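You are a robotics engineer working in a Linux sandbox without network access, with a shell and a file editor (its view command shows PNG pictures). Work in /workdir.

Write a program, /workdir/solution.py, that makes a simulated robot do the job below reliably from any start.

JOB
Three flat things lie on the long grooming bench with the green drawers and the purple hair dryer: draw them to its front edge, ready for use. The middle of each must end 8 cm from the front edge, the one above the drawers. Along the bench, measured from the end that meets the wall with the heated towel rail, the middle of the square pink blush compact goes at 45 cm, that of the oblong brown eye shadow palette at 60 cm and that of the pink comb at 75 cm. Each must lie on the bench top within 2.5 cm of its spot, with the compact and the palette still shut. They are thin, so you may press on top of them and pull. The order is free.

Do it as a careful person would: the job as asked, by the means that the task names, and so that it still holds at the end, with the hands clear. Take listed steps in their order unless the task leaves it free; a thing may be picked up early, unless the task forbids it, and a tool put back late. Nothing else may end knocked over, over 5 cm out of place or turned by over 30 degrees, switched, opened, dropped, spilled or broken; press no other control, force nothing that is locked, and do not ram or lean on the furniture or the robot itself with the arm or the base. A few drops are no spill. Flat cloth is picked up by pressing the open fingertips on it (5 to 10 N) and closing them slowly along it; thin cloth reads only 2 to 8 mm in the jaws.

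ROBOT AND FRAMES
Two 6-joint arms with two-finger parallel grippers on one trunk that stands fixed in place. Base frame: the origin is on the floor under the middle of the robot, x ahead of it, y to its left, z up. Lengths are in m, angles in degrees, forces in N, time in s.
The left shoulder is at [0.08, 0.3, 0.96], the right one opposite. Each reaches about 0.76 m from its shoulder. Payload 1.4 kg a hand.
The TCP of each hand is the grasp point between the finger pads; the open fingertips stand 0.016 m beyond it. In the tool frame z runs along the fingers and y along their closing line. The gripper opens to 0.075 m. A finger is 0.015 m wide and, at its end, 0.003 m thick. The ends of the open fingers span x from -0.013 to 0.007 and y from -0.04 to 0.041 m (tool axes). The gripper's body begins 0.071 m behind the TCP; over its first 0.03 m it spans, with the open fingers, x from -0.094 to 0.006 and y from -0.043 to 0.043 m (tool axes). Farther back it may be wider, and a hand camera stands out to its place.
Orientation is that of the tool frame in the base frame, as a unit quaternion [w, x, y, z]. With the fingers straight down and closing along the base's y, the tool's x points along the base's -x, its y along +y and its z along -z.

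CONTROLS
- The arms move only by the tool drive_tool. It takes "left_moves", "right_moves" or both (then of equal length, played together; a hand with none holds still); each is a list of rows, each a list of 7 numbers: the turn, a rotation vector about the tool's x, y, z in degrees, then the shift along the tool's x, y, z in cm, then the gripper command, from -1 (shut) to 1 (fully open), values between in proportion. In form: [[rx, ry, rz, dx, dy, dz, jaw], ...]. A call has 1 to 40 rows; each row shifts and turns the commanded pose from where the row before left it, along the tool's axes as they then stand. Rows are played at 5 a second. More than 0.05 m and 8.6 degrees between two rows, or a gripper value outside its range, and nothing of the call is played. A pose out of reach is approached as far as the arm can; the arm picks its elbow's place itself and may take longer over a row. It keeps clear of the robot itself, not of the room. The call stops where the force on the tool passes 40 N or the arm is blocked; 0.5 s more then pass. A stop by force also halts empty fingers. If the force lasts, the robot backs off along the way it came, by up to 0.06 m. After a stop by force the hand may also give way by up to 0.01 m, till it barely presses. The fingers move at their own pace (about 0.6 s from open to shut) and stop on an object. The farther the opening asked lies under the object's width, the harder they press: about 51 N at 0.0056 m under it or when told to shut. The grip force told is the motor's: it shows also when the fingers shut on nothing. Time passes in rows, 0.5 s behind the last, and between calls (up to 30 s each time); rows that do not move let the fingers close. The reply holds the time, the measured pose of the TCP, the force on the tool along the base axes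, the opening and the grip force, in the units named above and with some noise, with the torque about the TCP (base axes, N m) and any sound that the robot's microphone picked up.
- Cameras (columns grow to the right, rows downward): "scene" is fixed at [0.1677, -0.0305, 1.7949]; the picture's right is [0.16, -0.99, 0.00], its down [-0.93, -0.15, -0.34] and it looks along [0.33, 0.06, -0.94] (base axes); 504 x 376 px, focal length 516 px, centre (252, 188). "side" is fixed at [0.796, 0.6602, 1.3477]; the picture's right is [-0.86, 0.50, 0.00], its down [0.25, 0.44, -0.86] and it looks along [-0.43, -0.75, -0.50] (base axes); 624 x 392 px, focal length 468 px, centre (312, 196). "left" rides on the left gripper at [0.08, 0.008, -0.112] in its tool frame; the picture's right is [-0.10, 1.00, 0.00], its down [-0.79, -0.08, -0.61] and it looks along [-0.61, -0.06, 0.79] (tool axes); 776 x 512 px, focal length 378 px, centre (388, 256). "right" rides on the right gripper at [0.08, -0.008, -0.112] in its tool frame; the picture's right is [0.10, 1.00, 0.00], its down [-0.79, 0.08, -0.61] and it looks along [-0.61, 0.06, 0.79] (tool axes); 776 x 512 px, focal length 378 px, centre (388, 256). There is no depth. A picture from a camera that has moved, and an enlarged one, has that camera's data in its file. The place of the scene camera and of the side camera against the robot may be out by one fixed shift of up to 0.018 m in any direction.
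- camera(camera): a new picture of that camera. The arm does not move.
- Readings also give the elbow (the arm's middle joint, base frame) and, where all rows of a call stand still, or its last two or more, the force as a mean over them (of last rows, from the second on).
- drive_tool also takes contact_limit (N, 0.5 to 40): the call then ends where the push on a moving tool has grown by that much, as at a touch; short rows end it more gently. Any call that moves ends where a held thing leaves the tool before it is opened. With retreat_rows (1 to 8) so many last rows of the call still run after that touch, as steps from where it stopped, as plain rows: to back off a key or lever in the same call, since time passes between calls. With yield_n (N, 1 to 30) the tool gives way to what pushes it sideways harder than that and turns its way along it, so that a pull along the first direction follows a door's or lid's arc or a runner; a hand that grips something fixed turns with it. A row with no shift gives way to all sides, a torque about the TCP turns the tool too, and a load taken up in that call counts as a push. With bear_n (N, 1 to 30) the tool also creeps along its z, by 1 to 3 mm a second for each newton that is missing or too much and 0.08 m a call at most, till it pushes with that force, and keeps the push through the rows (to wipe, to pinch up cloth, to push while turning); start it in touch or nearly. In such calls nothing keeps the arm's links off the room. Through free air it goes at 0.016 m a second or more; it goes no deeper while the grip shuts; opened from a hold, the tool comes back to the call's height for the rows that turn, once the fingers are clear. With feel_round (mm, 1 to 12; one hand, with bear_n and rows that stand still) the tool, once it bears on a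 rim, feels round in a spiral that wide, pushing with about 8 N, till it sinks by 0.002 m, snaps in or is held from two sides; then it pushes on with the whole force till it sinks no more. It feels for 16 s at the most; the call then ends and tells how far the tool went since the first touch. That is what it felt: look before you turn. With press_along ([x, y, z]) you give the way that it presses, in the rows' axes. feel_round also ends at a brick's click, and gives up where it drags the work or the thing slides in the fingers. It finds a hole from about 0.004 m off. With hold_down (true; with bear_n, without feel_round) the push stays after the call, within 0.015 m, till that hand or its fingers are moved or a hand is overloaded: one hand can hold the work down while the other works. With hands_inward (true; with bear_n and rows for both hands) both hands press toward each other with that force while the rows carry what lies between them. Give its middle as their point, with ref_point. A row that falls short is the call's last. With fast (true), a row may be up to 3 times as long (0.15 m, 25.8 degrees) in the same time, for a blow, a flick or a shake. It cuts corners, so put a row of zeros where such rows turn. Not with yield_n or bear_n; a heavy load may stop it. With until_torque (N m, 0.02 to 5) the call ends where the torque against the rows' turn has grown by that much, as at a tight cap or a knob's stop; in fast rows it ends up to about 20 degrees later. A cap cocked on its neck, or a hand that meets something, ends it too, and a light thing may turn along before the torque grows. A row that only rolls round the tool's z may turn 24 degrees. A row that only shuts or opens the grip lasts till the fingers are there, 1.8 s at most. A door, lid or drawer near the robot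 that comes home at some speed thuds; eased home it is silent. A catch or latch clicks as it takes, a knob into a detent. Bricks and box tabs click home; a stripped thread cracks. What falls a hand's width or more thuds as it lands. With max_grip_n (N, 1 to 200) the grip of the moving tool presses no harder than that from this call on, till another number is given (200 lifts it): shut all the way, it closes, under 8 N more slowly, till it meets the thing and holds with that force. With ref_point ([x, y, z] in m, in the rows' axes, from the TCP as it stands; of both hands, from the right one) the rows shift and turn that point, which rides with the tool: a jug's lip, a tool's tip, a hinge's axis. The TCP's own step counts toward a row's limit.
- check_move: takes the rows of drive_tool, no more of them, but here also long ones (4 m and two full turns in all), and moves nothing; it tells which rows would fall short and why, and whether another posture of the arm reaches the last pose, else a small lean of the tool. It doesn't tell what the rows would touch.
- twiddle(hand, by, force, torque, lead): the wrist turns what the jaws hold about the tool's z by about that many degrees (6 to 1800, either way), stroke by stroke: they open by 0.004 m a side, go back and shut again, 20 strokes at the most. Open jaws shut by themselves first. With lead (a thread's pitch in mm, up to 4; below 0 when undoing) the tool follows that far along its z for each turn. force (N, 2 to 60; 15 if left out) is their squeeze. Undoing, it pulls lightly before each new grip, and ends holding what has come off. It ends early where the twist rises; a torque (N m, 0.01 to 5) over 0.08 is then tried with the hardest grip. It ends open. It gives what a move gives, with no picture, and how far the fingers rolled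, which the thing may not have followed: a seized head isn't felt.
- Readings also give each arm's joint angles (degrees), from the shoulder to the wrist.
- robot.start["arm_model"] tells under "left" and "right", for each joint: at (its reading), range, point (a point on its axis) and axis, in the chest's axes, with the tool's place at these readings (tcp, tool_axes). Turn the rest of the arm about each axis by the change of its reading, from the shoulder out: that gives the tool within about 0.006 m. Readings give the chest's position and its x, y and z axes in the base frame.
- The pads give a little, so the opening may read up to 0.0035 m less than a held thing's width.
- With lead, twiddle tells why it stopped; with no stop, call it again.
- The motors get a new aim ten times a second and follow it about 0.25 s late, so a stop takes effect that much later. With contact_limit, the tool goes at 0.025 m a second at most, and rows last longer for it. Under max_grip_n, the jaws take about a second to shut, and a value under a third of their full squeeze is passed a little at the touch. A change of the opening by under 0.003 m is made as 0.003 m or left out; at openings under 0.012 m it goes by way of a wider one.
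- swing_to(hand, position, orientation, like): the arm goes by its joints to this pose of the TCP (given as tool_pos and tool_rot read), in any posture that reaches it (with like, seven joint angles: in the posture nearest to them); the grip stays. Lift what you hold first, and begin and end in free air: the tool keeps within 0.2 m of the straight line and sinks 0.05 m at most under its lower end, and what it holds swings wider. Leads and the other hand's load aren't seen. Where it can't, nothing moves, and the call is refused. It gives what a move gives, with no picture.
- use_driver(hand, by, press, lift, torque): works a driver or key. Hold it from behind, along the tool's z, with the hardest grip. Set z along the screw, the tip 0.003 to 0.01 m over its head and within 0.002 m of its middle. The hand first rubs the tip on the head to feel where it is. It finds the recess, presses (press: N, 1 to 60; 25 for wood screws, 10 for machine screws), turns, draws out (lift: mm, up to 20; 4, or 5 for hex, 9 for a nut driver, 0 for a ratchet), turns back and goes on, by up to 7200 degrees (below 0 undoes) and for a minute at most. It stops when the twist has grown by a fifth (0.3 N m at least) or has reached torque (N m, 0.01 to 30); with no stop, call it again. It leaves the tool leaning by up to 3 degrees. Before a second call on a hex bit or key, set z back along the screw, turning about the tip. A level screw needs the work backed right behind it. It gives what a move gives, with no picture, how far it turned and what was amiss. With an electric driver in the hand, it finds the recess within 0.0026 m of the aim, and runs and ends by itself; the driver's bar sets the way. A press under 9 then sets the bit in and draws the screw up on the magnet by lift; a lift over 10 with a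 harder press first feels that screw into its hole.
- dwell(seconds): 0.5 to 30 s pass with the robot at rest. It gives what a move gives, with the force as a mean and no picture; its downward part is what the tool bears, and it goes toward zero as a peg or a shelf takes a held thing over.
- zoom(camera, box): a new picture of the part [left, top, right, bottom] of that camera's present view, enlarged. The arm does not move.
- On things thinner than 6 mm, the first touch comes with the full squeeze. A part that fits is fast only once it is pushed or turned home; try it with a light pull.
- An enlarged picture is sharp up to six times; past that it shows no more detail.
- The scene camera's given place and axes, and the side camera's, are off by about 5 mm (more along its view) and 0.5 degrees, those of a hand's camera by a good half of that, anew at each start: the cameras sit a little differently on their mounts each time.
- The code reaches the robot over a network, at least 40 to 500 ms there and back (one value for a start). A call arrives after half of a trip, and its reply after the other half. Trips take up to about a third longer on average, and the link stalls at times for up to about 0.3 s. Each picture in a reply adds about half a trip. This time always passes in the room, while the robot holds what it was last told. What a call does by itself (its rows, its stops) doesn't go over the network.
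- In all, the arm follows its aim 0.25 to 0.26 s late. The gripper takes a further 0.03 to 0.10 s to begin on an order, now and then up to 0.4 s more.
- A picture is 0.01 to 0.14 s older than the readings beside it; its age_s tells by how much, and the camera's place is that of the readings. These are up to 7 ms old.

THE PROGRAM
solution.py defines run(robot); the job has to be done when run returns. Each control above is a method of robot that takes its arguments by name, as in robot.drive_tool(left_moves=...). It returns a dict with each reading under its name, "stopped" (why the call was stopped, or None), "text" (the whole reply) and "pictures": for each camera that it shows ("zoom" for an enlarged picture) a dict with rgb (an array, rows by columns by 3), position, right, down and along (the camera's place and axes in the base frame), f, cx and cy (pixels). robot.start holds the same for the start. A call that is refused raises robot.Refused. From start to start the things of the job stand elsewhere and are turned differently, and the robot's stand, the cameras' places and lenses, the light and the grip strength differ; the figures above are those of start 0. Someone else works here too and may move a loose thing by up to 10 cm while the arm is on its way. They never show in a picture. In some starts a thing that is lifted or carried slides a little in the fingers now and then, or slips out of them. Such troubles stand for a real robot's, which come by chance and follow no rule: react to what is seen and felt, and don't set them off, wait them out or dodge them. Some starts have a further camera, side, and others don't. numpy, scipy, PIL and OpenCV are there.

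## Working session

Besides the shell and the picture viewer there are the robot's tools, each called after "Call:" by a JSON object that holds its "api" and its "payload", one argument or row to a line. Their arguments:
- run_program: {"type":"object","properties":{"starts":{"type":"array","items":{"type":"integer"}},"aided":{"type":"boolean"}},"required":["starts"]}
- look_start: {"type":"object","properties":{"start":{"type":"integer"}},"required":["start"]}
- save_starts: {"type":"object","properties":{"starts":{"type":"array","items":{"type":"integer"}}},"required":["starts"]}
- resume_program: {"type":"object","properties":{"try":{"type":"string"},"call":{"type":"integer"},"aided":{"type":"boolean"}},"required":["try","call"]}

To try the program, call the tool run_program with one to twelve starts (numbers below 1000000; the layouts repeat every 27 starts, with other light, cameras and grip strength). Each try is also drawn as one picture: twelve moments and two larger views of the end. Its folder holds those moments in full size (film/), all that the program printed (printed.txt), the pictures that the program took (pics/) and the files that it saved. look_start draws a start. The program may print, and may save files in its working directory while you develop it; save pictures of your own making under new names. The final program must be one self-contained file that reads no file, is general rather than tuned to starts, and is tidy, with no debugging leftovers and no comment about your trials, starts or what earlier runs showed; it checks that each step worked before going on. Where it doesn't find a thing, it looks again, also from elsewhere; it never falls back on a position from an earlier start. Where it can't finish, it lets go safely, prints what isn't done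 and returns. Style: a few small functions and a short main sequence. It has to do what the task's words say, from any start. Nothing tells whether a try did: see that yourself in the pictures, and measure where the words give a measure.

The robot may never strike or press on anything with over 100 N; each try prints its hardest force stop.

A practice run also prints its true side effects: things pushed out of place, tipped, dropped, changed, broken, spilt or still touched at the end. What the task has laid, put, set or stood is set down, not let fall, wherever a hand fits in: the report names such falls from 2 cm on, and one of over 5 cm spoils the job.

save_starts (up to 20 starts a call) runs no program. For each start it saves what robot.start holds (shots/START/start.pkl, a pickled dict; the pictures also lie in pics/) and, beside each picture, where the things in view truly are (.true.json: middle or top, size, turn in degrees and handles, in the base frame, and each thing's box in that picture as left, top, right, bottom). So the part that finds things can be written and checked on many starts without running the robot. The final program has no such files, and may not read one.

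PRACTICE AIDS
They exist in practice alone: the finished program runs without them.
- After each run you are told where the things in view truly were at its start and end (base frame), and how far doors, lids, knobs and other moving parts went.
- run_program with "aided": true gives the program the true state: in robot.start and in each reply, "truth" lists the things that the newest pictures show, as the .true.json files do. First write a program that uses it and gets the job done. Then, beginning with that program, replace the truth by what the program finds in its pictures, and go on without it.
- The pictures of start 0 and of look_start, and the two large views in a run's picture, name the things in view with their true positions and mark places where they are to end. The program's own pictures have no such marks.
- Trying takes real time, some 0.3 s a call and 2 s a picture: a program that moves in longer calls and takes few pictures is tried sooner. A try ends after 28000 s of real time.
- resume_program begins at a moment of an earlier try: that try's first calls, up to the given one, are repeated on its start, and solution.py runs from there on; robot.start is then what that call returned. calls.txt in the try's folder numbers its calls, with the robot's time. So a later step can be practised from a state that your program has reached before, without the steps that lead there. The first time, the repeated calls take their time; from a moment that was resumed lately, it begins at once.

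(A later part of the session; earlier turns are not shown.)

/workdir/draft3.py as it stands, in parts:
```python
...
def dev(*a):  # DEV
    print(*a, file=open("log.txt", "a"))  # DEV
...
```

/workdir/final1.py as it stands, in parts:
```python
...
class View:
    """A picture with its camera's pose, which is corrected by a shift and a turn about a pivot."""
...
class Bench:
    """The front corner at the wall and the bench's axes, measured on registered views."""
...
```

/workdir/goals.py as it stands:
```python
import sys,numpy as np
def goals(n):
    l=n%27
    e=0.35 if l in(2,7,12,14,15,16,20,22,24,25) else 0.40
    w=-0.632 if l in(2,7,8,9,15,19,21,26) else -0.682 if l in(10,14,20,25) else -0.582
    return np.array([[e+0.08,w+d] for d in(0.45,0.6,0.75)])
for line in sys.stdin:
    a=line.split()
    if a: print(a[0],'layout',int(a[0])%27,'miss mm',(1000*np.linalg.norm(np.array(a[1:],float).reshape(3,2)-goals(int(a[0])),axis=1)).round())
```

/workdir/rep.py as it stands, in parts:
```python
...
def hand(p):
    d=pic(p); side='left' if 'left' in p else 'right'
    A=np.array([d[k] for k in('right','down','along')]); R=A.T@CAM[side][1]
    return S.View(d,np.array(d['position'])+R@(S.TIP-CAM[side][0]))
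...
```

Call:
{"api": "run_program", "payload": {
  "starts": [1014,1042,1070,1098,1126,1156,1184,1212,1241,1248,1289,1296]
}}

```text
start 1014: the program ran to its end; ended at 140 s after 93 calls; force stops 0; side effects: none; picture: runs/015_start1014/film.png
truly, at the start (base frame, m): blush compact middle [0.53, -0.22, 0.885], turned -57.0 degrees; brown eye shadow palette middle [0.542, -0.023, 0.884], turned -90.0 degrees; pink comb middle [0.507, 0.256, 0.882], turned -180.0 degrees; blush compact lid middle [0.53, -0.22, 0.894], turned to -0.0 degrees (shut 0.0, open 125.0); combs drawer middle [0.545, 0.278, 0.752], slid to 0.0 (shut 0.0, open 0.39); clips drawer middle [0.545, -0.331, 0.752], slid to 0.0 (shut 0.0, open 0.39); outlet tester middle [0.44, -0.611, 0.999], turned -180.0 degrees; silver bangle middle [0.66, 0.23, 0.885], turned 180.0 degrees; blue toothbrush middle [0.64, 0.449, 0.887], turned -92.0 degrees; brown eye shadow palette lid middle [0.542, -0.023, 0.892], turned to -0.0 degrees (shut 0.0, open 125.0); blue washcloth middle [0.676, -0.316, 0.892], its own corners [[0.746, -0.251, 0.883], [0.737, -0.245, 0.888], [0.731, -0.239, 0.894], [0.744, -0.261, 0.899]], 28% lying open; hot roller middle [0.65, -0.17, 0.91], turned -180.0 degrees; jewelry drawer middle [0.544, 0.278, 0.589], slid to 0.0 (shut 0.0, open 0.39); rollers drawer middle [0.544, -0.331, 0.589], slid to 0.0 (shut 0.0, open 0.39); silver ring with a purple stone middle [0.651, 0.134, 0.887], turned -170.0 degrees; hot roller middle [0.65, -0.12, 0.91], turned -180.0 degrees
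truly, at the end (base frame, m): blush compact middle [0.435, -0.177, 0.885], turned -56.0 degrees; brown eye shadow palette middle [0.435, -0.024, 0.884], turned -91.0 degrees; pink comb middle [0.433, 0.121, 0.882], turned 180.0 degrees; blush compact lid middle [0.435, -0.177, 0.894], turned to -0.0 degrees (shut 0.0, open 125.0); outlet tester middle [0.44, -0.611, 0.999], turned -180.0 degrees; brown eye shadow palette lid middle [0.435, -0.024, 0.892], turned to -0.0 degrees (shut 0.0, open 125.0)
truly, parts that move: blush compact lid turns from 0 (shut) to 125 (open) degrees: -0 at the start, -0 to -0 on the way, -0 at the end; combs drawer slides from 0 (shut) to 390 (open) mm: 0 at the start, 0 to 0 on the way, 0 at the end; clips drawer slides from 0 (shut) to 390 (open) mm: 0 at the start, 0 to 0 on the way, 0 at the end; brown eye shadow palette lid turns from 0 (shut) to 125 (open) degrees: -0 at the start, -0 to -0 on the way, -0 at the end; jewelry drawer slides from 0 (shut) to 390 (open) mm: 0 at the start, 0 to 0 on the way, 0 at the end; rollers drawer slides from 0 (shut) to 390 (open) mm: 0 at the start, 0 to 0 on the way, 0 at the end; hair dryer switch slides from 0 (shut) to 22 (open) mm: 0 at the start, 0 to 0 on the way, 0 at the end; bench outlet reset button slides from 0 (shut) to 3 (open) mm: -0 at the start, -0 to -0 on the way, -0 at the end
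Drawing the blush compact with the right hand.
Letting go: the blush compact is not seen under the hand
Drawing the blush compact with the right hand.
Drawing the eye shadow palette with the right hand.
Drawing the comb with the left hand.
Done: the blush compact lies 0.3 cm from its spot.
Done: the eye shadow palette lies 0.4 cm from its spot.
Done: the comb lies 0.1 cm from its spot.

start 1042: the program ran to its end; ended at 156 s after 95 calls; force stops 0; side effects: none; picture: runs/015_start1042/film.png
truly, at the start (base frame, m): blush compact middle [0.533, -0.081, 0.885], turned -56.0 degrees; brown eye shadow palette middle [0.529, 0.043, 0.884], turned -90.0 degrees; pink comb middle [0.487, 0.351, 0.882], turned -180.0 degrees; clips drawer middle [0.545, -0.281, 0.752], slid to 0.0 (shut 0.0, open 0.39); combs drawer middle [0.545, 0.328, 0.752], slid to 0.0 (shut 0.0, open 0.39); blush compact lid middle [0.533, -0.081, 0.894], turned to -0.0 degrees (shut 0.0, open 125.0); outlet tester middle [0.44, -0.561, 0.999], turned -180.0 degrees; brown eye shadow palette lid middle [0.529, 0.043, 0.892], turned to -0.0 degrees (shut 0.0, open 125.0); silver bangle middle [0.66, 0.28, 0.885], turned 180.0 degrees; silver ring with a purple stone middle [0.651, 0.184, 0.887], turned -170.0 degrees; blue washcloth middle [0.676, -0.266, 0.892], its own corners [[0.746, -0.201, 0.883], [0.737, -0.195, 0.888], [0.731, -0.189, 0.894], [0.744, -0.211, 0.899]], 28% lying open; ring dish middle [0.655, 0.17, 0.89], turned -180.0 degrees; rollers drawer middle [0.544, -0.281, 0.589], slid to 0.0 (shut 0.0, open 0.39); jewelry drawer middle [0.544, 0.328, 0.589], slid to 0.0 (shut 0.0, open 0.39); gold ring with a red stone middle [0.659, 0.156, 0.887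], turned -10.0 degrees; hot roller middle [0.65, -0.12, 0.91], turned -180.0 degrees
truly, at the end (base frame, m): blush compact middle [0.434, -0.133, 0.885], turned -56.0 degrees; brown eye shadow palette middle [0.433, 0.016, 0.884], turned -90.0 degrees; pink comb middle [0.435, 0.164, 0.882], turned 180.0 degrees; blush compact lid middle [0.434, -0.133, 0.894], turned to -0.0 degrees (shut 0.0, open 125.0); outlet tester middle [0.44, -0.561, 0.999], turned -180.0 degrees; bench outlet reset button middle [0.432, -0.583, 1.021], slid to -0.0 (shut 0.0, open 0.003); bench outlet test button middle [0.449, -0.583, 1.021], slid to -0.0 (shut 0.0, open 0.003); brown eye shadow palette lid middle [0.433, 0.016, 0.892], turned to -0.0 degrees (shut 0.0, open 125.0); hair dryer plug middle [0.57, -0.571, 0.992], turned -180.0 degrees
truly, parts that move: clips drawer slides from 0 (shut) to 390 (open) mm: 0 at the start, 0 to 0 on the way, 0 at the end; combs drawer slides from 0 (shut) to 390 (open) mm: 0 at the start, 0 to 0 on the way, 0 at the end; blush compact lid turns from 0 (shut) to 125 (open) degrees: -0 at the start, -0 to -0 on the way, -0 at the end; brown eye shadow palette lid turns from 0 (shut) to 125 (open) degrees: -0 at the start, -0 to -0 on the way, -0 at the end; rollers drawer slides from 0 (shut) to 390 (open) mm: 0 at the start, 0 to 0 on the way, 0 at the end; jewelry drawer slides from 0 (shut) to 390 (open) mm: 0 at the start, 0 to 0 on the way, 0 at the end; hair dryer switch slides from 0 (shut) to 22 (open) mm: 0 at the start, 0 to 0 on the way, 0 at the end; bench outlet reset button slides from 0 (shut) to 3 (open) mm: -0 at the start, -0 to -0 on the way, -0 at the end
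Drawing the comb with the left hand.
Drawing the eye shadow palette with the left hand.
Drawing the blush compact with the right hand.
Done: the blush compact lies 0.1 cm from its spot.
Done: the eye shadow palette lies 0.3 cm from its spot.
Done: the comb lies 0.2 cm from its spot.

start 1070: the program did not end by itself; ended at 20 s after 20 calls; force stops 0; side effects: none; picture: runs/015_start1070/film.png
truly, at the start (base frame, m): blush compact middle [0.566, -0.082, 0.885], turned -157.0 degrees; brown eye shadow palette middle [0.587, 0.07, 0.884], turned -90.0 degrees; pink comb middle [0.539, 0.35, 0.882], turned -180.0 degrees; clips drawer middle [0.595, -0.281, 0.752], slid to 0.0 (shut 0.0, open 0.39); combs drawer middle [0.595, 0.328, 0.752], slid to 0.0 (shut 0.0, open 0.39); outlet tester middle [0.49, -0.561, 0.999], turned -180.0 degrees; blush compact lid middle [0.566, -0.082, 0.894], turned to -0.0 degrees (shut 0.0, open 125.0); brown eye shadow palette lid middle [0.587, 0.07, 0.892], turned to -0.0 degrees (shut 0.0, open 125.0); silver bangle middle [0.71, 0.28, 0.885], turned 180.0 degrees; rollers drawer middle [0.594, -0.281, 0.589], slid to 0.0 (shut 0.0, open 0.39); silver ring with a purple stone middle [0.701, 0.184, 0.887], turned -170.0 degrees; jewelry drawer middle [0.594, 0.328, 0.589], slid to 0.0 (shut 0.0, open 0.39); blue washcloth middle [0.726, -0.266, 0.892], its own corners [[0.796, -0.201, 0.883], [0.787, -0.195, 0.888], [0.781, -0.189, 0.894], [0.794, -0.211, 0.899]], 28% lying open; ring dish middle [0.705, 0.17, 0.89], turned -180.0 degrees; hair dryer plug middle [0.62, -0.571, 0.992], turned -180.0 degrees; gold ring with a red stone middle [0.709, 0.156, 0.887], turned -10.0 degrees
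truly, at the end (base frame, m): blush compact middle [0.566, -0.082, 0.885], turned -157.0 degrees; brown eye shadow palette middle [0.587, 0.07, 0.884], turned -90.0 degrees; pink comb middle [0.539, 0.35, 0.882], turned -180.0 degrees; outlet tester middle [0.49, -0.561, 0.999], turned -180.0 degrees; bench outlet reset button middle [0.482, -0.583, 1.021], slid to -0.0 (shut 0.0, open 0.003); bench outlet test button middle [0.499, -0.583, 1.021], slid to -0.0 (shut 0.0, open 0.003); blush compact lid middle [0.566, -0.082, 0.894], turned to -0.0 degrees (shut 0.0, open 125.0)
truly, parts that move: clips drawer slides from 0 (shut) to 390 (open) mm: 0 at the start, 0 to 0 on the way, 0 at the end; combs drawer slides from 0 (shut) to 390 (open) mm: 0 at the start, 0 to 0 on the way, 0 at the end; blush compact lid turns from 0 (shut) to 125 (open) degrees: -0 at the start, -0 to -0 on the way, -0 at the end; brown eye shadow palette lid turns from 0 (shut) to 125 (open) degrees: -0 at the start, -0 to -0 on the way, -0 at the end; rollers drawer slides from 0 (shut) to 390 (open) mm: 0 at the start, 0 to 0 on the way, 0 at the end; jewelry drawer slides from 0 (shut) to 390 (open) mm: 0 at the start, 0 to 0 on the way, 0 at the end; hair dryer switch slides from 0 (shut) to 22 (open) mm: 0 at the start, 0 to 0 on the way, 0 at the end; bench outlet reset button slides from 0 (shut) to 3 (open) mm: -0 at the start, -0 to -0 on the way, -0 at the end

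start 1098: the program ran to its end; ended at 187 s after 104 calls; force stops 0; side effects: none; picture: runs/015_start1098/film.png
truly, at the start (base frame, m): blush compact middle [0.556, -0.153, 0.885], turned 132.0 degrees; brown eye shadow palette middle [0.586, 0.051, 0.884], turned -90.0 degrees; pink comb middle [0.573, 0.325, 0.882], turned -180.0 degrees; blush compact lid middle [0.556, -0.153, 0.894], turned to -0.0 degrees (shut 0.0, open 125.0); clips drawer middle [0.595, -0.281, 0.752], slid to 0.0 (shut 0.0, open 0.39); combs drawer middle [0.595, 0.328, 0.752], slid to 0.0 (shut 0.0, open 0.39); outlet tester middle [0.49, -0.561, 0.999], turned -180.0 degrees; brown eye shadow palette lid middle [0.586, 0.051, 0.892], turned to -0.0 degrees (shut 0.0, open 125.0); silver bangle middle [0.71, 0.28, 0.885], turned 180.0 degrees; silver ring with a purple stone middle [0.701, 0.184, 0.887], turned -170.0 degrees; rollers drawer middle [0.594, -0.281, 0.589], slid to 0.0 (shut 0.0, open 0.39); jewelry drawer middle [0.594, 0.328, 0.589], slid to 0.0 (shut 0.0, open 0.39); blue washcloth middle [0.726, -0.266, 0.892], its own corners [[0.796, -0.201, 0.883], [0.787, -0.195, 0.888], [0.781, -0.189, 0.894], [0.794, -0.211, 0.899]], 28% lying open; ring dish middle [0.705, 0.17, 0.89], turned -180.0 degrees; gold ring with a red stone middle [0.709, 0.156, 0.887], turned -10.0 degrees; hair dryer plug middle [0.62, -0.571, 0.992], turned -180.0 degrees
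truly, at the end (base frame, m): blush compact middle [0.482, -0.132, 0.885], turned 132.0 degrees; brown eye shadow palette middle [0.483, 0.019, 0.884], turned -91.0 degrees; pink comb middle [0.483, 0.166, 0.882], turned 180.0 degrees; blush compact lid middle [0.482, -0.132, 0.894], turned to -0.0 degrees (shut 0.0, open 125.0); outlet tester middle [0.49, -0.561, 0.999], turned -180.0 degrees; bench outlet reset button middle [0.482, -0.583, 1.021], slid to -0.0 (shut 0.0, open 0.003); bench outlet test button middle [0.499, -0.583, 1.021], slid to -0.0 (shut 0.0, open 0.003); brown eye shadow palette lid middle [0.483, 0.019, 0.892], turned to -0.0 degrees (shut 0.0, open 125.0)
truly, parts that move: blush compact lid turns from 0 (shut) to 125 (open) degrees: -0 at the start, -0 to -0 on the way, -0 at the end; clips drawer slides from 0 (shut) to 390 (open) mm: 0 at the start, 0 to 0 on the way, 0 at the end; combs drawer slides from 0 (shut) to 390 (open) mm: 0 at the start, 0 to 0 on the way, 0 at the end; brown eye shadow palette lid turns from 0 (shut) to 125 (open) degrees: -0 at the start, -0 to -0 on the way, -0 at the end; rollers drawer slides from 0 (shut) to 390 (open) mm: 0 at the start, 0 to 0 on the way, 0 at the end; jewelry drawer slides from 0 (shut) to 390 (open) mm: 0 at the start, 0 to 0 on the way, 0 at the end; bench outlet reset button slides from 0 (shut) to 3 (open) mm: -0 at the start, -0 to -0 on the way, -0 at the end; bench outlet test button slides from 0 (shut) to 3 (open) mm: -0 at the start, -0 to -0 on the way, -0 at the end
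Drawing the blush compact with the right hand.
Drawing the eye shadow palette with the left hand.
Letting go: the eye shadow palette has moved
Drawing the eye shadow palette with the left hand.
Drawing the comb with the left hand.
Done: the blush compact lies 0.0 cm from its spot.
Done: the eye shadow palette lies 0.2 cm from its spot.
Done: the comb lies 0.3 cm from its spot.

start 1126: the program ran to its end; ended at 127 s after 84 calls; force stops 0; side effects: none; picture: runs/015_start1126/film.png
truly, at the start (base frame, m): blush compact middle [0.55, -0.099, 0.885], turned 8.0 degrees; brown eye shadow palette middle [0.601, 0.06, 0.884], turned -90.0 degrees; pink comb middle [0.578, 0.254, 0.882], turned -180.0 degrees; blush compact lid middle [0.55, -0.099, 0.894], turned to -0.0 degrees (shut 0.0, open 125.0); clips drawer middle [0.595, -0.331, 0.752], slid to 0.0 (shut 0.0, open 0.39); combs drawer middle [0.595, 0.278, 0.752], slid to 0.0 (shut 0.0, open 0.39); outlet tester middle [0.49, -0.611, 0.999], turned -180.0 degrees; brown eye shadow palette lid middle [0.601, 0.06, 0.892], turned to -0.0 degrees (shut 0.0, open 125.0); silver bangle middle [0.71, 0.23, 0.885], turned 180.0 degrees; rollers drawer middle [0.594, -0.331, 0.589], slid to 0.0 (shut 0.0, open 0.39); hot roller middle [0.7, -0.17, 0.91], turned -180.0 degrees; jewelry drawer middle [0.594, 0.278, 0.589], slid to 0.0 (shut 0.0, open 0.39); blue toothbrush middle [0.69, 0.449, 0.887], turned -92.0 degrees; blue washcloth middle [0.726, -0.316, 0.892], its own corners [[0.796, -0.251, 0.883], [0.787, -0.245, 0.888], [0.781, -0.239, 0.894], [0.794, -0.261, 0.899]], 28% lying open; silver ring with a purple stone middle [0.701, 0.134, 0.887], turned -170.0 degrees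; hot roller middle [0.7, -0.12, 0.91], turned -180.0 degrees
truly, at the end (base frame, m): blush compact middle [0.482, -0.186, 0.885], turned 8.0 degrees; brown eye shadow palette middle [0.482, -0.038, 0.884], turned -89.0 degrees; pink comb middle [0.485, 0.111, 0.882], turned -180.0 degrees; blush compact lid middle [0.482, -0.186, 0.894], turned to -0.0 degrees (shut 0.0, open 125.0); brown eye shadow palette lid middle [0.482, -0.038, 0.892], turned to -0.0 degrees (shut 0.0, open 125.0); outlet tester middle [0.49, -0.611, 0.999], turned -180.0 degrees; bench outlet reset button middle [0.482, -0.633, 1.021], slid to -0.0 (shut 0.0, open 0.003); bench outlet test button middle [0.499, -0.633, 1.021], slid to -0.0 (shut 0.0, open 0.003)
truly, parts that move: blush compact lid turns from 0 (shut) to 125 (open) degrees: -0 at the start, -0 to -0 on the way, -0 at the end; clips drawer slides from 0 (shut) to 390 (open) mm: 0 at the start, 0 to 0 on the way, 0 at the end; combs drawer slides from 0 (shut) to 390 (open) mm: 0 at the start, 0 to 0 on the way, 0 at the end; brown eye shadow palette lid turns from 0 (shut) to 125 (open) degrees: -0 at the start, -0 to -0 on the way, -0 at the end; rollers drawer slides from 0 (shut) to 390 (open) mm: 0 at the start, 0 to 0 on the way, 0 at the end; jewelry drawer slides from 0 (shut) to 390 (open) mm: 0 at the start, 0 to 0 on the way, 0 at the end; bench outlet reset button slides from 0 (shut) to 3 (open) mm: -0 at the start, -0 to -0 on the way, -0 at the end; bench outlet test button slides from 0 (shut) to 3 (open) mm: -0 at the start, -0 to -0 on the way, -0 at the end
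Drawing the blush compact with the right hand.
Drawing the eye shadow palette with the left hand.
Drawing the comb with the left hand.
Done: the blush compact lies 0.1 cm from its spot.
Done: the eye shadow palette lies 0.2 cm from its spot.
Done: the comb lies 0.4 cm from its spot.

start 1156: the program ran to its end; ended at 131 s after 87 calls; force stops 0; side effects: none; picture: runs/015_start1156/film.png
truly, at the start (base frame, m): blush compact middle [0.561, -0.116, 0.885], turned 147.0 degrees; brown eye shadow palette middle [0.556, 0.098, 0.884], turned -90.0 degrees; pink comb middle [0.494, 0.345, 0.882], turned -180.0 degrees; clips drawer middle [0.545, -0.281, 0.752], slid to 0.0 (shut 0.0, open 0.39); combs drawer middle [0.545, 0.328, 0.752], slid to 0.0 (shut 0.0, open 0.39); blush compact lid middle [0.561, -0.116, 0.894], turned to -0.0 degrees (shut 0.0, open 125.0); outlet tester middle [0.44, -0.561, 0.999], turned -180.0 degrees; brown eye shadow palette lid middle [0.556, 0.098, 0.892], turned to -0.0 degrees (shut 0.0, open 125.0); silver bangle middle [0.66, 0.28, 0.885], turned 180.0 degrees; silver ring with a purple stone middle [0.651, 0.184, 0.887], turned -170.0 degrees; blue washcloth middle [0.676, -0.266, 0.892], its own corners [[0.746, -0.201, 0.883], [0.737, -0.195, 0.888], [0.731, -0.189, 0.894], [0.744, -0.211, 0.899]], 28% lying open; ring dish middle [0.655, 0.17, 0.89], turned -180.0 degrees; rollers drawer middle [0.544, -0.281, 0.589], slid to 0.0 (shut 0.0, open 0.39); gold ring with a red stone middle [0.659, 0.156, 0.887], turned -10.0 degrees; jewelry drawer middle [0.544, 0.328, 0.589], slid to 0.0 (shut 0.0, open 0.39); hot roller middle [0.65, -0.12, 0.91], turned -180.0 degrees
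truly, at the end (base frame, m): blush compact middle [0.433, -0.132, 0.885], turned 146.0 degrees; brown eye shadow palette middle [0.434, 0.016, 0.884], turned -90.0 degrees; pink comb middle [0.432, 0.165, 0.882], turned -180.0 degrees; blush compact lid middle [0.433, -0.132, 0.894], turned to -0.0 degrees (shut 0.0, open 125.0); outlet tester middle [0.44, -0.561, 0.999], turned -180.0 degrees; bench outlet reset button middle [0.432, -0.583, 1.021], slid to -0.0 (shut 0.0, open 0.003); bench outlet test button middle [0.449, -0.583, 1.021], slid to -0.0 (shut 0.0, open 0.003); brown eye shadow palette lid middle [0.434, 0.016, 0.892], turned to -0.0 degrees (shut 0.0, open 125.0)
truly, parts that move: clips drawer slides from 0 (shut) to 390 (open) mm: 0 at the start, 0 to 0 on the way, 0 at the end; combs drawer slides from 0 (shut) to 390 (open) mm: 0 at the start, 0 to 0 on the way, 0 at the end; blush compact lid turns from 0 (shut) to 125 (open) degrees: -0 at the start, -0 to -0 on the way, -0 at the end; brown eye shadow palette lid turns from 0 (shut) to 125 (open) degrees: -0 at the start, -0 to -0 on the way, -0 at the end; rollers drawer slides from 0 (shut) to 390 (open) mm: 0 at the start, 0 to 0 on the way, 0 at the end; jewelry drawer slides from 0 (shut) to 390 (open) mm: 0 at the start, 0 to 0 on the way, 0 at the end; hair dryer switch slides from 0 (shut) to 22 (open) mm: 0 at the start, 0 to 0 on the way, 0 at the end; bench outlet reset button slides from 0 (shut) to 3 (open) mm: -0 at the start, -0 to -0 on the way, -0 at the end
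Drawing the blush compact with the right hand.
Drawing the eye shadow palette with the left hand.
Drawing the comb with the left hand.
Done: the blush compact lies 0.2 cm from its spot.
Done: the eye shadow palette lies 0.2 cm from its spot.
Done: the comb lies 0.2 cm from its spot.

start 1184: the program ran to its end; ended at 168 s after 103 calls; force stops 0; side effects: none; picture: runs/015_start1184/film.png
truly, at the start (base frame, m): blush compact middle [0.602, -0.044, 0.885], turned -141.0 degrees; brown eye shadow palette middle [0.601, 0.094, 0.884], turned -90.0 degrees; pink comb middle [0.525, 0.352, 0.882], turned -180.0 degrees; clips drawer middle [0.595, -0.281, 0.752], slid to 0.0 (shut 0.0, open 0.39); combs drawer middle [0.595, 0.328, 0.752], slid to 0.0 (shut 0.0, open 0.39); outlet tester middle [0.49, -0.561, 0.999], turned -180.0 degrees; brown eye shadow palette lid middle [0.601, 0.094, 0.892], turned to -0.0 degrees (shut 0.0, open 125.0); blush compact lid middle [0.602, -0.044, 0.894], turned to -0.0 degrees (shut 0.0, open 125.0); silver bangle middle [0.71, 0.28, 0.885], turned 180.0 degrees; silver ring with a purple stone middle [0.701, 0.184, 0.887], turned -170.0 degrees; rollers drawer middle [0.594, -0.281, 0.589], slid to 0.0 (shut 0.0, open 0.39); jewelry drawer middle [0.594, 0.328, 0.589], slid to 0.0 (shut 0.0, open 0.39); blue washcloth middle [0.726, -0.266, 0.892], its own corners [[0.796, -0.201, 0.883], [0.787, -0.195, 0.888], [0.781, -0.189, 0.894], [0.794, -0.211, 0.899]], 28% lying open; ring dish middle [0.705, 0.17, 0.89], turned -180.0 degrees; gold ring with a red stone middle [0.709, 0.156, 0.887], turned -10.0 degrees; hair dryer plug middle [0.62, -0.571, 0.992], turned -180.0 degrees
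truly, at the end (base frame, m): blush compact middle [0.484, -0.135, 0.885], turned -141.0 degrees; brown eye shadow palette middle [0.482, 0.01, 0.884], turned -89.0 degrees; pink comb middle [0.484, 0.161, 0.882], turned -179.0 degrees; blush compact lid middle [0.484, -0.135, 0.894], turned to -0.0 degrees (shut 0.0, open 125.0); outlet tester middle [0.49, -0.561, 0.999], turned -180.0 degrees; bench outlet reset button middle [0.482, -0.583, 1.021], slid to -0.0 (shut 0.0, open 0.003); bench outlet test button middle [0.499, -0.583, 1.021], slid to -0.0 (shut 0.0, open 0.003); brown eye shadow palette lid middle [0.482, 0.01, 0.892], turned to -0.0 degrees (shut 0.0, open 125.0)
truly, parts that move: clips drawer slides from 0 (shut) to 390 (open) mm: 0 at the start, 0 to 0 on the way, 0 at the end; combs drawer slides from 0 (shut) to 390 (open) mm: 0 at the start, 0 to 0 on the way, 0 at the end; brown eye shadow palette lid turns from 0 (shut) to 125 (open) degrees: -0 at the start, -0 to -0 on the way, -0 at the end; blush compact lid turns from 0 (shut) to 125 (open) degrees: -0 at the start, -0 to -0 on the way, -0 at the end; rollers drawer slides from 0 (shut) to 390 (open) mm: 0 at the start, 0 to 0 on the way, 0 at the end; jewelry drawer slides from 0 (shut) to 390 (open) mm: 0 at the start, 0 to 0 on the way, 0 at the end; hair dryer switch slides from 0 (shut) to 22 (open) mm: 0 at the start, 0 to 0 on the way, 0 at the end; bench outlet reset button slides from 0 (shut) to 3 (open) mm: -0 at the start, -0 to -0 on the way, -0 at the end
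Drawing the blush compact with the right hand.
Drawing the eye shadow palette with the left hand.
Drawing the comb with the left hand.
Letting go: the comb has moved
Drawing the comb with the left hand.
Done: the blush compact lies 0.2 cm from its spot.
Done: the eye shadow palette lies 0.5 cm from its spot.
Done: the comb lies 0.3 cm from its spot.

start 1212: the program ran to its end; ended at 130 s after 90 calls; force stops 0; side effects: none; picture: runs/015_start1212/film.png
truly, at the start (base frame, m): blush compact middle [0.534, -0.165, 0.885], turned -81.0 degrees; brown eye shadow palette middle [0.528, 0.103, 0.884], turned -90.0 degrees; pink comb middle [0.477, 0.271, 0.882], turned -180.0 degrees; blush compact lid middle [0.534, -0.165, 0.894], turned to -0.0 degrees (shut 0.0, open 125.0); combs drawer middle [0.545, 0.328, 0.752], slid to 0.0 (shut 0.0, open 0.39); clips drawer middle [0.545, -0.281, 0.752], slid to 0.0 (shut 0.0, open 0.39); brown eye shadow palette lid middle [0.528, 0.103, 0.892], turned to -0.0 degrees (shut 0.0, open 125.0); outlet tester middle [0.44, -0.561, 0.999], turned -180.0 degrees; silver bangle middle [0.66, 0.28, 0.885], turned 180.0 degrees; silver ring with a purple stone middle [0.651, 0.184, 0.887], turned -170.0 degrees; blue washcloth middle [0.676, -0.266, 0.892], its own corners [[0.746, -0.201, 0.883], [0.737, -0.195, 0.888], [0.731, -0.189, 0.894], [0.744, -0.211, 0.899]], 28% lying open; ring dish middle [0.655, 0.17, 0.89], turned -180.0 degrees; gold ring with a red stone middle [0.659, 0.156, 0.887], turned -10.0 degrees; jewelry drawer middle [0.544, 0.328, 0.589], slid to 0.0 (shut 0.0, open 0.39); rollers drawer middle [0.544, -0.281, 0.589], slid to 0.0 (shut 0.0, open 0.39); blue toothbrush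 middle [0.64, 0.499, 0.887], turned -92.0 degrees
truly, at the end (base frame, m): blush compact middle [0.432, -0.134, 0.885], turned -80.0 degrees; brown eye shadow palette middle [0.435, 0.017, 0.884], turned -90.0 degrees; pink comb middle [0.434, 0.167, 0.882], turned 180.0 degrees; blush compact lid middle [0.432, -0.134, 0.894], turned to -0.0 degrees (shut 0.0, open 125.0); outlet tester middle [0.44, -0.561, 0.999], turned -180.0 degrees; bench outlet reset button middle [0.432, -0.583, 1.021], slid to -0.0 (shut 0.0, open 0.003); bench outlet test button middle [0.449, -0.583, 1.021], slid to -0.0 (shut 0.0, open 0.003); brown eye shadow palette lid middle [0.435, 0.017, 0.892], turned to -0.0 degrees (shut 0.0, open 125.0)
truly, parts that move: blush compact lid turns from 0 (shut) to 125 (open) degrees: -0 at the start, -0 to -0 on the way, -0 at the end; combs drawer slides from 0 (shut) to 390 (open) mm: 0 at the start, 0 to 0 on the way, 0 at the end; clips drawer slides from 0 (shut) to 390 (open) mm: 0 at the start, 0 to 0 on the way, 0 at the end; brown eye shadow palette lid turns from 0 (shut) to 125 (open) degrees: -0 at the start, -0 to -0 on the way, -0 at the end; jewelry drawer slides from 0 (shut) to 390 (open) mm: 0 at the start, 0 to 0 on the way, 0 at the end; rollers drawer slides from 0 (shut) to 390 (open) mm: 0 at the start, 0 to 0 on the way, 0 at the end; hair dryer switch slides from 0 (shut) to 22 (open) mm: 0 at the start, 0 to 0 on the way, 0 at the end; bench outlet reset button slides from 0 (shut) to 3 (open) mm: -0 at the start, -0 to -0 on the way, -0 at the end
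Drawing the blush compact with the right hand.
Drawing the eye shadow palette with the left hand.
Letting go: the eye shadow palette has moved
Drawing the eye shadow palette with the left hand.
Drawing the comb with the left hand.
Done: the blush compact lies 0.1 cm from its spot.
Done: the eye shadow palette lies 0.2 cm from its spot.
Done: the comb lies 0.1 cm from its spot.

start 1241: the program ran to its end; ended at 150 s after 93 calls; force stops 0; side effects: none; picture: runs/015_start1241/film.png
truly, at the start (base frame, m): blush compact middle [0.581, -0.154, 0.885], turned -32.0 degrees; brown eye shadow palette middle [0.578, 0.066, 0.884], turned -90.0 degrees; pink comb middle [0.539, 0.301, 0.882], turned -180.0 degrees; blush compact lid middle [0.581, -0.154, 0.894], turned to -0.0 degrees (shut 0.0, open 125.0); combs drawer middle [0.595, 0.278, 0.752], slid to 0.0 (shut 0.0, open 0.39); clips drawer middle [0.595, -0.331, 0.752], slid to 0.0 (shut 0.0, open 0.39); brown eye shadow palette lid middle [0.578, 0.066, 0.892], turned to -0.0 degrees (shut 0.0, open 125.0); outlet tester middle [0.49, -0.611, 0.999], turned -180.0 degrees; silver bangle middle [0.71, 0.23, 0.885], turned 180.0 degrees; rollers drawer middle [0.594, -0.331, 0.589], slid to 0.0 (shut 0.0, open 0.39); jewelry drawer middle [0.594, 0.278, 0.589], slid to 0.0 (shut 0.0, open 0.39); hot roller middle [0.7, -0.17, 0.91], turned -180.0 degrees; blue washcloth middle [0.726, -0.316, 0.892], its own corners [[0.796, -0.251, 0.883], [0.787, -0.245, 0.888], [0.781, -0.239, 0.894], [0.794, -0.261, 0.899]], 28% lying open; silver ring with a purple stone middle [0.701, 0.134, 0.887], turned -170.0 degrees; hot roller middle [0.7, -0.12, 0.91], turned -180.0 degrees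; ring dish middle [0.705, 0.12, 0.89], turned -180.0 degrees
truly, at the end (base frame, m): blush compact middle [0.484, -0.185, 0.885], turned -31.0 degrees; brown eye shadow palette middle [0.482, -0.036, 0.884], turned -89.0 degrees; pink comb middle [0.481, 0.114, 0.882], turned -180.0 degrees; blush compact lid middle [0.484, -0.185, 0.894], turned to -0.0 degrees (shut 0.0, open 125.0); brown eye shadow palette lid middle [0.482, -0.036, 0.892], turned to -0.0 degrees (shut 0.0, open 125.0); outlet tester middle [0.49, -0.611, 0.999], turned -180.0 degrees; bench outlet reset button middle [0.482, -0.633, 1.021], slid to -0.0 (shut 0.0, open 0.003); bench outlet test button middle [0.499, -0.633, 1.021], slid to -0.0 (shut 0.0, open 0.003)
truly, parts that move: blush compact lid turns from 0 (shut) to 125 (open) degrees: -0 at the start, -0 to -0 on the way, -0 at the end; combs drawer slides from 0 (shut) to 390 (open) mm: 0 at the start, 0 to 0 on the way, 0 at the end; clips drawer slides from 0 (shut) to 390 (open) mm: 0 at the start, 0 to 0 on the way, 0 at the end; brown eye shadow palette lid turns from 0 (shut) to 125 (open) degrees: -0 at the start, -0 to -0 on the way, -0 at the end; rollers drawer slides from 0 (shut) to 390 (open) mm: 0 at the start, 0 to 0 on the way, 0 at the end; jewelry drawer slides from 0 (shut) to 390 (open) mm: 0 at the start, 0 to 0 on the way, 0 at the end; bench outlet reset button slides from 0 (shut) to 3 (open) mm: -0 at the start, -0 to -0 on the way, -0 at the end; bench outlet test button slides from 0 (shut) to 3 (open) mm: -0 at the start, -0 to -0 on the way, -0 at the end
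Drawing the blush compact with the right hand.
Drawing the eye shadow palette with the left hand.
Drawing the comb with the left hand.
Letting go: the comb has moved
Drawing the comb with the left hand.
Done: the blush compact lies 0.4 cm from its spot.
Done: the eye shadow palette lies 0.1 cm from its spot.
Done: the comb lies 0.3 cm from its spot.

start 1248: the program ran to its end; ended at 139 s after 90 calls; force stops 0; side effects: none; picture: runs/015_start1248/film.png
truly, at the start (base frame, m): blush compact middle [0.609, -0.044, 0.885], turned 7.0 degrees; brown eye shadow palette middle [0.6, 0.119, 0.884], turned -90.0 degrees; pink comb middle [0.552, 0.263, 0.882], turned -180.0 degrees; clips drawer middle [0.595, -0.281, 0.752], slid to 0.0 (shut 0.0, open 0.39); combs drawer middle [0.595, 0.328, 0.752], slid to 0.0 (shut 0.0, open 0.39); outlet tester middle [0.49, -0.561, 0.999], turned -180.0 degrees; brown eye shadow palette lid middle [0.6, 0.119, 0.892], turned to -0.0 degrees (shut 0.0, open 125.0); blush compact lid middle [0.609, -0.044, 0.894], turned to -0.0 degrees (shut 0.0, open 125.0); silver bangle middle [0.71, 0.28, 0.885], turned 180.0 degrees; silver ring with a purple stone middle [0.701, 0.184, 0.887], turned -170.0 degrees; rollers drawer middle [0.594, -0.281, 0.589], slid to 0.0 (shut 0.0, open 0.39); jewelry drawer middle [0.594, 0.328, 0.589], slid to 0.0 (shut 0.0, open 0.39); ring dish middle [0.705, 0.17, 0.89], turned -180.0 degrees; blue washcloth middle [0.726, -0.266, 0.892], its own corners [[0.796, -0.201, 0.883], [0.787, -0.195, 0.888], [0.781, -0.189, 0.894], [0.794, -0.211, 0.899]], 28% lying open; gold ring with a red stone middle [0.709, 0.156, 0.887], turned -10.0 degrees; hair dryer plug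 middle [0.62, -0.571, 0.992], turned -180.0 degrees
truly, at the end (base frame, m): blush compact middle [0.485, -0.128, 0.885], turned 7.0 degrees; brown eye shadow palette middle [0.482, 0.019, 0.884], turned -77.0 degrees; pink comb middle [0.483, 0.171, 0.882], turned -180.0 degrees; blush compact lid middle [0.485, -0.128, 0.894], turned to -0.0 degrees (shut 0.0, open 125.0); outlet tester middle [0.49, -0.561, 0.999], turned -180.0 degrees; bench outlet reset button middle [0.482, -0.583, 1.021], slid to -0.0 (shut 0.0, open 0.003); bench outlet test button middle [0.499, -0.583, 1.021], slid to -0.0 (shut 0.0, open 0.003); brown eye shadow palette lid middle [0.482, 0.019, 0.892], turned to -0.0 degrees (shut 0.0, open 125.0)
truly, parts that move: clips drawer slides from 0 (shut) to 390 (open) mm: 0 at the start, 0 to 0 on the way, 0 at the end; combs drawer slides from 0 (shut) to 390 (open) mm: 0 at the start, 0 to 0 on the way, 0 at the end; brown eye shadow palette lid turns from 0 (shut) to 125 (open) degrees: -0 at the start, -0 to -0 on the way, -0 at the end; blush compact lid turns from 0 (shut) to 125 (open) degrees: -0 at the start, -0 to -0 on the way, -0 at the end; rollers drawer slides from 0 (shut) to 390 (open) mm: 0 at the start, 0 to 0 on the way, 0 at the end; jewelry drawer slides from 0 (shut) to 390 (open) mm: 0 at the start, 0 to 0 on the way, 0 at the end; bench outlet reset button slides from 0 (shut) to 3 (open) mm: -0 at the start, -0 to -0 on the way, -0 at the end; bench outlet test button slides from 0 (shut) to 3 (open) mm: -0 at the start, -0 to -0 on the way, -0 at the end
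Drawing the blush compact with the right hand.
Drawing the eye shadow palette with the left hand.
Letting go: the eye shadow palette has moved
Drawing the eye shadow palette with the left hand.
Drawing the comb with the left hand.
Done: the blush compact lies 0.4 cm from its spot.
Done: the eye shadow palette lies 0.3 cm from its spot.
Done: the comb lies 0.1 cm from its spot.

start 1289: the program ran to its end; ended at 149 s after 83 calls; force stops 0; side effects: none; picture: runs/015_start1289/film.png
truly, at the start (base frame, m): blush compact middle [0.542, -0.243, 0.885], turned 89.0 degrees; brown eye shadow palette middle [0.555, 0.011, 0.884], turned -90.0 degrees; pink comb middle [0.519, 0.213, 0.882], turned -180.0 degrees; blush compact lid middle [0.542, -0.243, 0.894], turned to -0.0 degrees (shut 0.0, open 125.0); combs drawer middle [0.545, 0.228, 0.752], slid to 0.0 (shut 0.0, open 0.39); clips drawer middle [0.545, -0.381, 0.752], slid to 0.0 (shut 0.0, open 0.39); blue toothbrush middle [0.64, 0.399, 0.887], turned -92.0 degrees; hot roller middle [0.65, -0.22, 0.91], turned -180.0 degrees; hot roller middle [0.65, -0.17, 0.91], turned -180.0 degrees; silver bangle middle [0.66, 0.18, 0.885], turned 180.0 degrees; blue washcloth middle [0.676, -0.366, 0.892], its own corners [[0.746, -0.301, 0.883], [0.737, -0.295, 0.888], [0.731, -0.289, 0.894], [0.744, -0.311, 0.899]], 28% lying open; brown eye shadow palette lid middle [0.555, 0.011, 0.892], turned to -0.0 degrees (shut 0.0, open 125.0); jewelry drawer middle [0.544, 0.228, 0.589], slid to 0.0 (shut 0.0, open 0.39); rollers drawer middle [0.544, -0.381, 0.589], slid to 0.0 (shut 0.0, open 0.39); hot roller middle [0.65, -0.12, 0.91], turned -180.0 degrees; black comb middle [0.685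, 0.41, 0.882], turned -87.0 degrees
truly, at the end (base frame, m): blush compact middle [0.432, -0.228, 0.885], turned 89.0 degrees; brown eye shadow palette middle [0.434, -0.076, 0.884], turned -89.0 degrees; pink comb middle [0.433, 0.075, 0.882], turned -180.0 degrees; blush compact lid middle [0.432, -0.228, 0.894], turned to -0.0 degrees (shut 0.0, open 125.0); brown eye shadow palette lid middle [0.434, -0.076, 0.892], turned to -0.0 degrees (shut 0.0, open 125.0); outlet tester middle [0.44, -0.661, 0.999], turned -180.0 degrees
truly, parts that move: blush compact lid turns from 0 (shut) to 125 (open) degrees: -0 at the start, -0 to -0 on the way, -0 at the end; combs drawer slides from 0 (shut) to 390 (open) mm: 0 at the start, 0 to 0 on the way, 0 at the end; clips drawer slides from 0 (shut) to 390 (open) mm: 0 at the start, 0 to 0 on the way, 0 at the end; brown eye shadow palette lid turns from 0 (shut) to 125 (open) degrees: -0 at the start, -0 to -0 on the way, -0 at the end; jewelry drawer slides from 0 (shut) to 390 (open) mm: 0 at the start, 0 to 0 on the way, 0 at the end; rollers drawer slides from 0 (shut) to 390 (open) mm: 0 at the start, 0 to 0 on the way, 0 at the end; hair dryer switch slides from 0 (shut) to 22 (open) mm: 0 at the start, 0 to 0 on the way, 0 at the end; bench outlet test button slides from 0 (shut) to 3 (open) mm: -0 at the start, -0 to -0 on the way, -0 at the end
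Drawing the blush compact with the right hand.
Drawing the eye shadow palette with the left hand.
Drawing the comb with the left hand.
Done: the blush compact lies 0.2 cm from its spot.
Done: the eye shadow palette lies 0.2 cm from its spot.
Done: the comb lies 0.3 cm from its spot.

start 1296: the program ran to its end; ended at 155 s after 89 calls; force stops 0; side effects: none; picture: runs/015_start1296/film.png
truly, at the start (base frame, m): blush compact middle [0.618, -0.067, 0.885], turned -121.0 degrees; grooming bench top [0.7, 0.632, 0.88], turned -180.0 degrees; brown eye shadow palette middle [0.583, 0.116, 0.884], turned -90.0 degrees; pink comb middle [0.575, 0.267, 0.882], turned -180.0 degrees; clips drawer middle [0.595, -0.281, 0.752], slid to 0.0 (shut 0.0, open 0.39); combs drawer middle [0.595, 0.328, 0.752], slid to 0.0 (shut 0.0, open 0.39); brown eye shadow palette lid middle [0.583, 0.116, 0.892], turned to -0.0 degrees (shut 0.0, open 125.0); outlet tester middle [0.49, -0.561, 0.999], turned -180.0 degrees; blush compact lid middle [0.618, -0.067, 0.894], turned to -0.0 degrees (shut 0.0, open 125.0); silver bangle middle [0.71, 0.28, 0.885], turned 180.0 degrees; rollers drawer middle [0.594, -0.281, 0.589], slid to 0.0 (shut 0.0, open 0.39); silver ring with a purple stone middle [0.701, 0.184, 0.887], turned -170.0 degrees; jewelry drawer middle [0.594, 0.328, 0.589], slid to 0.0 (shut 0.0, open 0.39); blue washcloth middle [0.726, -0.266, 0.892], its own corners [[0.796, -0.201, 0.883], [0.787, -0.195, 0.888], [0.781, -0.189, 0.894], [0.794, -0.211, 0.899]], 28% lying open; ring dish middle [0.705, 0.17, 0.89], turned -180.0 degrees; hair dryer plug middle [0.62, -0.571, 0.992], turned -180.0 degrees
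truly, at the end (base frame, m): blush compact middle [0.484, -0.13, 0.885], turned -123.0 degrees; brown eye shadow palette middle [0.483, 0.016, 0.884], turned -90.0 degrees; pink comb middle [0.483, 0.165, 0.882], turned 180.0 degrees; blush compact lid middle [0.484, -0.13, 0.894], turned to -0.0 degrees (shut 0.0, open 125.0); outlet tester middle [0.49, -0.561, 0.999], turned -180.0 degrees; bench outlet reset button middle [0.482, -0.583, 1.021], slid to -0.0 (shut 0.0, open 0.003); bench outlet test button middle [0.499, -0.583, 1.021], slid to -0.0 (shut 0.0, open 0.003); brown eye shadow palette lid middle [0.483, 0.016, 0.892], turned to -0.0 degrees (shut 0.0, open 125.0)
truly, parts that move: clips drawer slides from 0 (shut) to 390 (open) mm: 0 at the start, 0 to 0 on the way, 0 at the end; combs drawer slides from 0 (shut) to 390 (open) mm: 0 at the start, 0 to 0 on the way, 0 at the end; brown eye shadow palette lid turns from 0 (shut) to 125 (open) degrees: -0 at the start, -0 to -0 on the way, -0 at the end; blush compact lid turns from 0 (shut) to 125 (open) degrees: -0 at the start, -0 to -0 on the way, -0 at the end; rollers drawer slides from 0 (shut) to 390 (open) mm: 0 at the start, 0 to 0 on the way, 0 at the end; jewelry drawer slides from 0 (shut) to 390 (open) mm: 0 at the start, 0 to 0 on the way, 0 at the end; hair dryer switch slides from 0 (shut) to 22 (open) mm: 0 at the start, 0 to 0 on the way, 0 at the end; bench outlet reset button slides from 0 (shut) to 3 (open) mm: -0 at the start, -0 to -0 on the way, -0 at the end
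Drawing the blush compact with the right hand.
Letting go: the blush compact is not seen under the hand
Drawing the blush compact with the right hand.
Drawing the eye shadow palette with the left hand.
Drawing the comb with the left hand.
Done: the blush compact lies 0.3 cm from its spot.
Done: the eye shadow palette lies 0.2 cm from its spot.
Done: the comb lies 0.3 cm from its spot.
```

```bash
cd /workdir
ls -la runs/015_start1070 runs/015_start1070/pics | head -50; cat runs/015_start1070/printed.txt; tail -7 runs/015_start1070/calls.txt; ls -ld --time-style=full-iso runs/015_*; free -m; python3 goals.py <<'E'
1014 0.435 -0.177 0.435 -0.024 0.433 0.121
1042 0.434 -0.133 0.433 0.016 0.435 0.164
1098 0.482 -0.132 0.483 0.019 0.483 0.166
1126 0.482 -0.186 0.482 -0.038 0.485 0.111
1156 0.433 -0.132 0.434 0.016 0.432 0.165
1184 0.484 -0.135 0.482 0.01 0.484 0.161
1212 0.432 -0.134 0.435 0.017 0.434 0.167
1241 0.484 -0.185 0.482 -0.036 0.481 0.114
1248 0.485 -0.128 0.482 0.019 0.483 0.171
1289 0.432 -0.228 0.434 -0.076 0.433 0.075
1296 0.484 -0.13 0.483 0.016 0.483 0.165
E
```

```text
runs/015_start1070:
total 1248
drwxr-xr-x  4 agent agent    4096 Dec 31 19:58 .
drwxr-xr-x 55 agent agent    4096 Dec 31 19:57 ..
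-rw-r--r--  1 agent agent     359 Jan  1  1970 calls.txt
drwxr-xr-x  2 agent agent    4096 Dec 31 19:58 film
-rw-r--r--  1 agent agent 1227504 Jan  1  1970 film.png
drwxr-xr-x  2 agent agent    4096 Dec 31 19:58 pics
-rw-r--r--  1 agent agent       0 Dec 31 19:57 printed.txt
-rw-r--r--  1 agent agent   25597 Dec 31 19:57 solution.py

runs/015_start1070/pics:
total 5996
drwxr-xr-x 2 agent agent   4096 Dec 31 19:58 .
drwxr-xr-x 4 agent agent   4096 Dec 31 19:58 ..
-rw-r--r-- 1 agent agent    197 Jan  1  1970 000_left.json
-rw-r--r-- 1 agent agent 510456 Jan  1  1970 000_left.png
-rw-r--r-- 1 agent agent    198 Jan  1  1970 000_right.json
-rw-r--r-- 1 agent agent 612849 Jan  1  1970 000_right.png
-rw-r--r-- 1 agent agent    199 Jan  1  1970 000_scene.json
-rw-r--r-- 1 agent agent 325537 Jan  1  1970 000_scene.png
-rw-r--r-- 1 agent agent    195 Jan  1  1970 000_side.json
-rw-r--r-- 1 agent agent 416684 Jan  1  1970 000_side.png
-rw-r--r-- 1 agent agent    198 Jan  1  1970 007_left.json
-rw-r--r-- 1 agent agent 521509 Jan  1  1970 007_left.png
-rw-r--r-- 1 agent agent    196 Jan  1  1970 009_left.json
-rw-r--r-- 1 agent agent 530158 Jan  1  1970 009_left.png
-rw-r--r-- 1 agent agent    200 Jan  1  1970 013_right.json
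-rw-r--r-- 1 agent agent 647788 Jan  1  1970 013_right.png
-rw-r--r-- 1 agent agent    200 Jan  1  1970 015_right.json
-rw-r--r-- 1 agent agent 628180 Jan  1  1970 015_right.png
-rw-r--r-- 1 agent agent    200 Jan  1  1970 018_right.json
-rw-r--r-- 1 agent agent 633581 Jan  1  1970 018_right.png
-rw-r--r-- 1 agent agent    199 Jan  1  1970 020_zoom.json
-rw-r--r-- 1 agent agent 320201 Jan  1  1970 020_zoom.png
-rw-r--r-- 1 agent agent    197 Jan  1  1970 021_zoom.json
-rw-r--r-- 1 agent agent 317308 Jan  1  1970 021_zoom.png
-rw-r--r-- 1 agent agent    197 Jan  1  1970 022_zoom.json
-rw-r--r-- 1 agent agent 286397 Jan  1  1970 022_zoom.png
-rw-r--r-- 1 agent agent    195 Jan  1  1970 023_zoom.json
-rw-r--r-- 1 agent agent 299965 Jan  1  1970 023_zoom.png
14 16.7 s drive_tool
15 16.9 s camera
16 19.1 s drive_tool
17 19.2 s zoom
18 19.4 s zoom
19 19.6 s zoom
20 19.9 s zoom
drwxr-xr-x 4 agent agent 4096 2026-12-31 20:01:49.825482941 +0000 runs/015_start1014
drwxr-xr-x 4 agent agent 4096 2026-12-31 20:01:59.865483421 +0000 runs/015_start1042
drwxr-xr-x 4 agent agent 4096 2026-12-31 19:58:26.393473215 +0000 runs/015_start1070
drwxr-xr-x 4 agent agent 4096 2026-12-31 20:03:16.505487085 +0000 runs/015_start1098
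drwxr-xr-x 4 agent agent 4096 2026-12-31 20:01:15.945481321 +0000 runs/015_start1126
drwxr-xr-x 4 agent agent 4096 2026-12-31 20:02:03.873483612 +0000 runs/015_start1156
drwxr-xr-x 4 agent agent 4096 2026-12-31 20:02:40.189485348 +0000 runs/015_start1184
drwxr-xr-x 4 agent agent 4096 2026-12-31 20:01:57.241483295 +0000 runs/015_start1212
drwxr-xr-x 4 agent agent 4096 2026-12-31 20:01:50.229482960 +0000 runs/015_start1241
drwxr-xr-x 4 agent agent 4096 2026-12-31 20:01:28.921481941 +0000 runs/015_start1248
drwxr-xr-x 4 agent agent 4096 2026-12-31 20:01:57.197483293 +0000 runs/015_start1289
drwxr-xr-x 4 agent agent 4096 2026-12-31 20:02:13.597484077 +0000 runs/015_start1296
               total        used        free      shared  buff/cache   available
Mem:            3984         339        3536          13         329        3645
Swap:              0           0           0
1014 layout 15 miss mm [7. 9. 4.]
1042 layout 16 miss mm [4. 4. 6.]
1098 layout 18 miss mm [2. 3. 4.]
1126 layout 19 miss mm [4. 6. 9.]
1156 layout 22 miss mm [3. 4. 4.]
1184 layout 23 miss mm [5. 8. 8.]
1212 layout 24 miss mm [3. 5. 4.]
1241 layout 26 miss mm [5. 4. 4.]
1248 layout 6 miss mm [6. 2. 4.]
1289 layout 20 miss mm [4. 7. 8.]
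1296 layout 0 miss mm [4. 4. 4.]
```

```bash
cd /workdir && cat > ev9.py <<'E'
import sys,glob,os,time,resource,numpy as np,rep,solution as S
run=sys.argv[1]
ps=[p for p in sorted(glob.glob(run+'/pics/*.png')) if not os.path.basename(p).startswith('000')]
zi=[i for i,p in enumerate(ps) if 'zoom' in p][:4]
z=[rep.pic(ps[i]) for i in zi]
scene=S.View(dict(z[0],rgb=np.vstack([np.hstack([z[0]['rgb'],z[1]['rgb']]),np.hstack([z[2]['rgb'],z[3]['rgb']])])))
hv=[rep.hand(p) for p in ps[:zi[0]]]
t=time.time(); b=S.Bench(scene,hv)
print(run,b.corner,'marks',[len(v.marks[0]) for v in b.views],'s',round(time.time()-t,1),'peak MB',resource.getrusage(resource.RUSAGE_SELF).ru_maxrss//1024)
E
timeout 400 python3 ev9.py runs/015_start1070; echo rc $?; timeout 100 python3 ev9.py runs/015_start1126;  timeout 100 python3 ev9.py runs/015_start1042
```

```text
runs/015_start1070 [ 0.40663726 -0.583225  ] marks [10181, 4314, 5584, 6819, 6333, 6121] s 5.8 peak MB 823
rc 0
runs/015_start1126 [ 0.40845111 -0.63533333] marks [9111, 5328, 6833, 6981, 6009, 5416] s 7.4 peak MB 769
runs/015_start1042 [ 0.35688034 -0.58018333] marks [6651, 6069, 7136, 7497, 6020, 4612] s 6.6 peak MB 690
```

```bash
cd /workdir && grep -c "DEV\|dev(" solution.py; md5sum solution.py; cp solution.py final2.py; for n in 2015 2031 2062 2099 2120 2171 2203 2236 2262 2295 2325 2360; do echo -n "$((n%27)) "; done
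```

```text
0
3ce89e997972892841c2a8b58dc94f66  solution.py
17 6 10 20 14 11 16 22 21 0 3 11 
```

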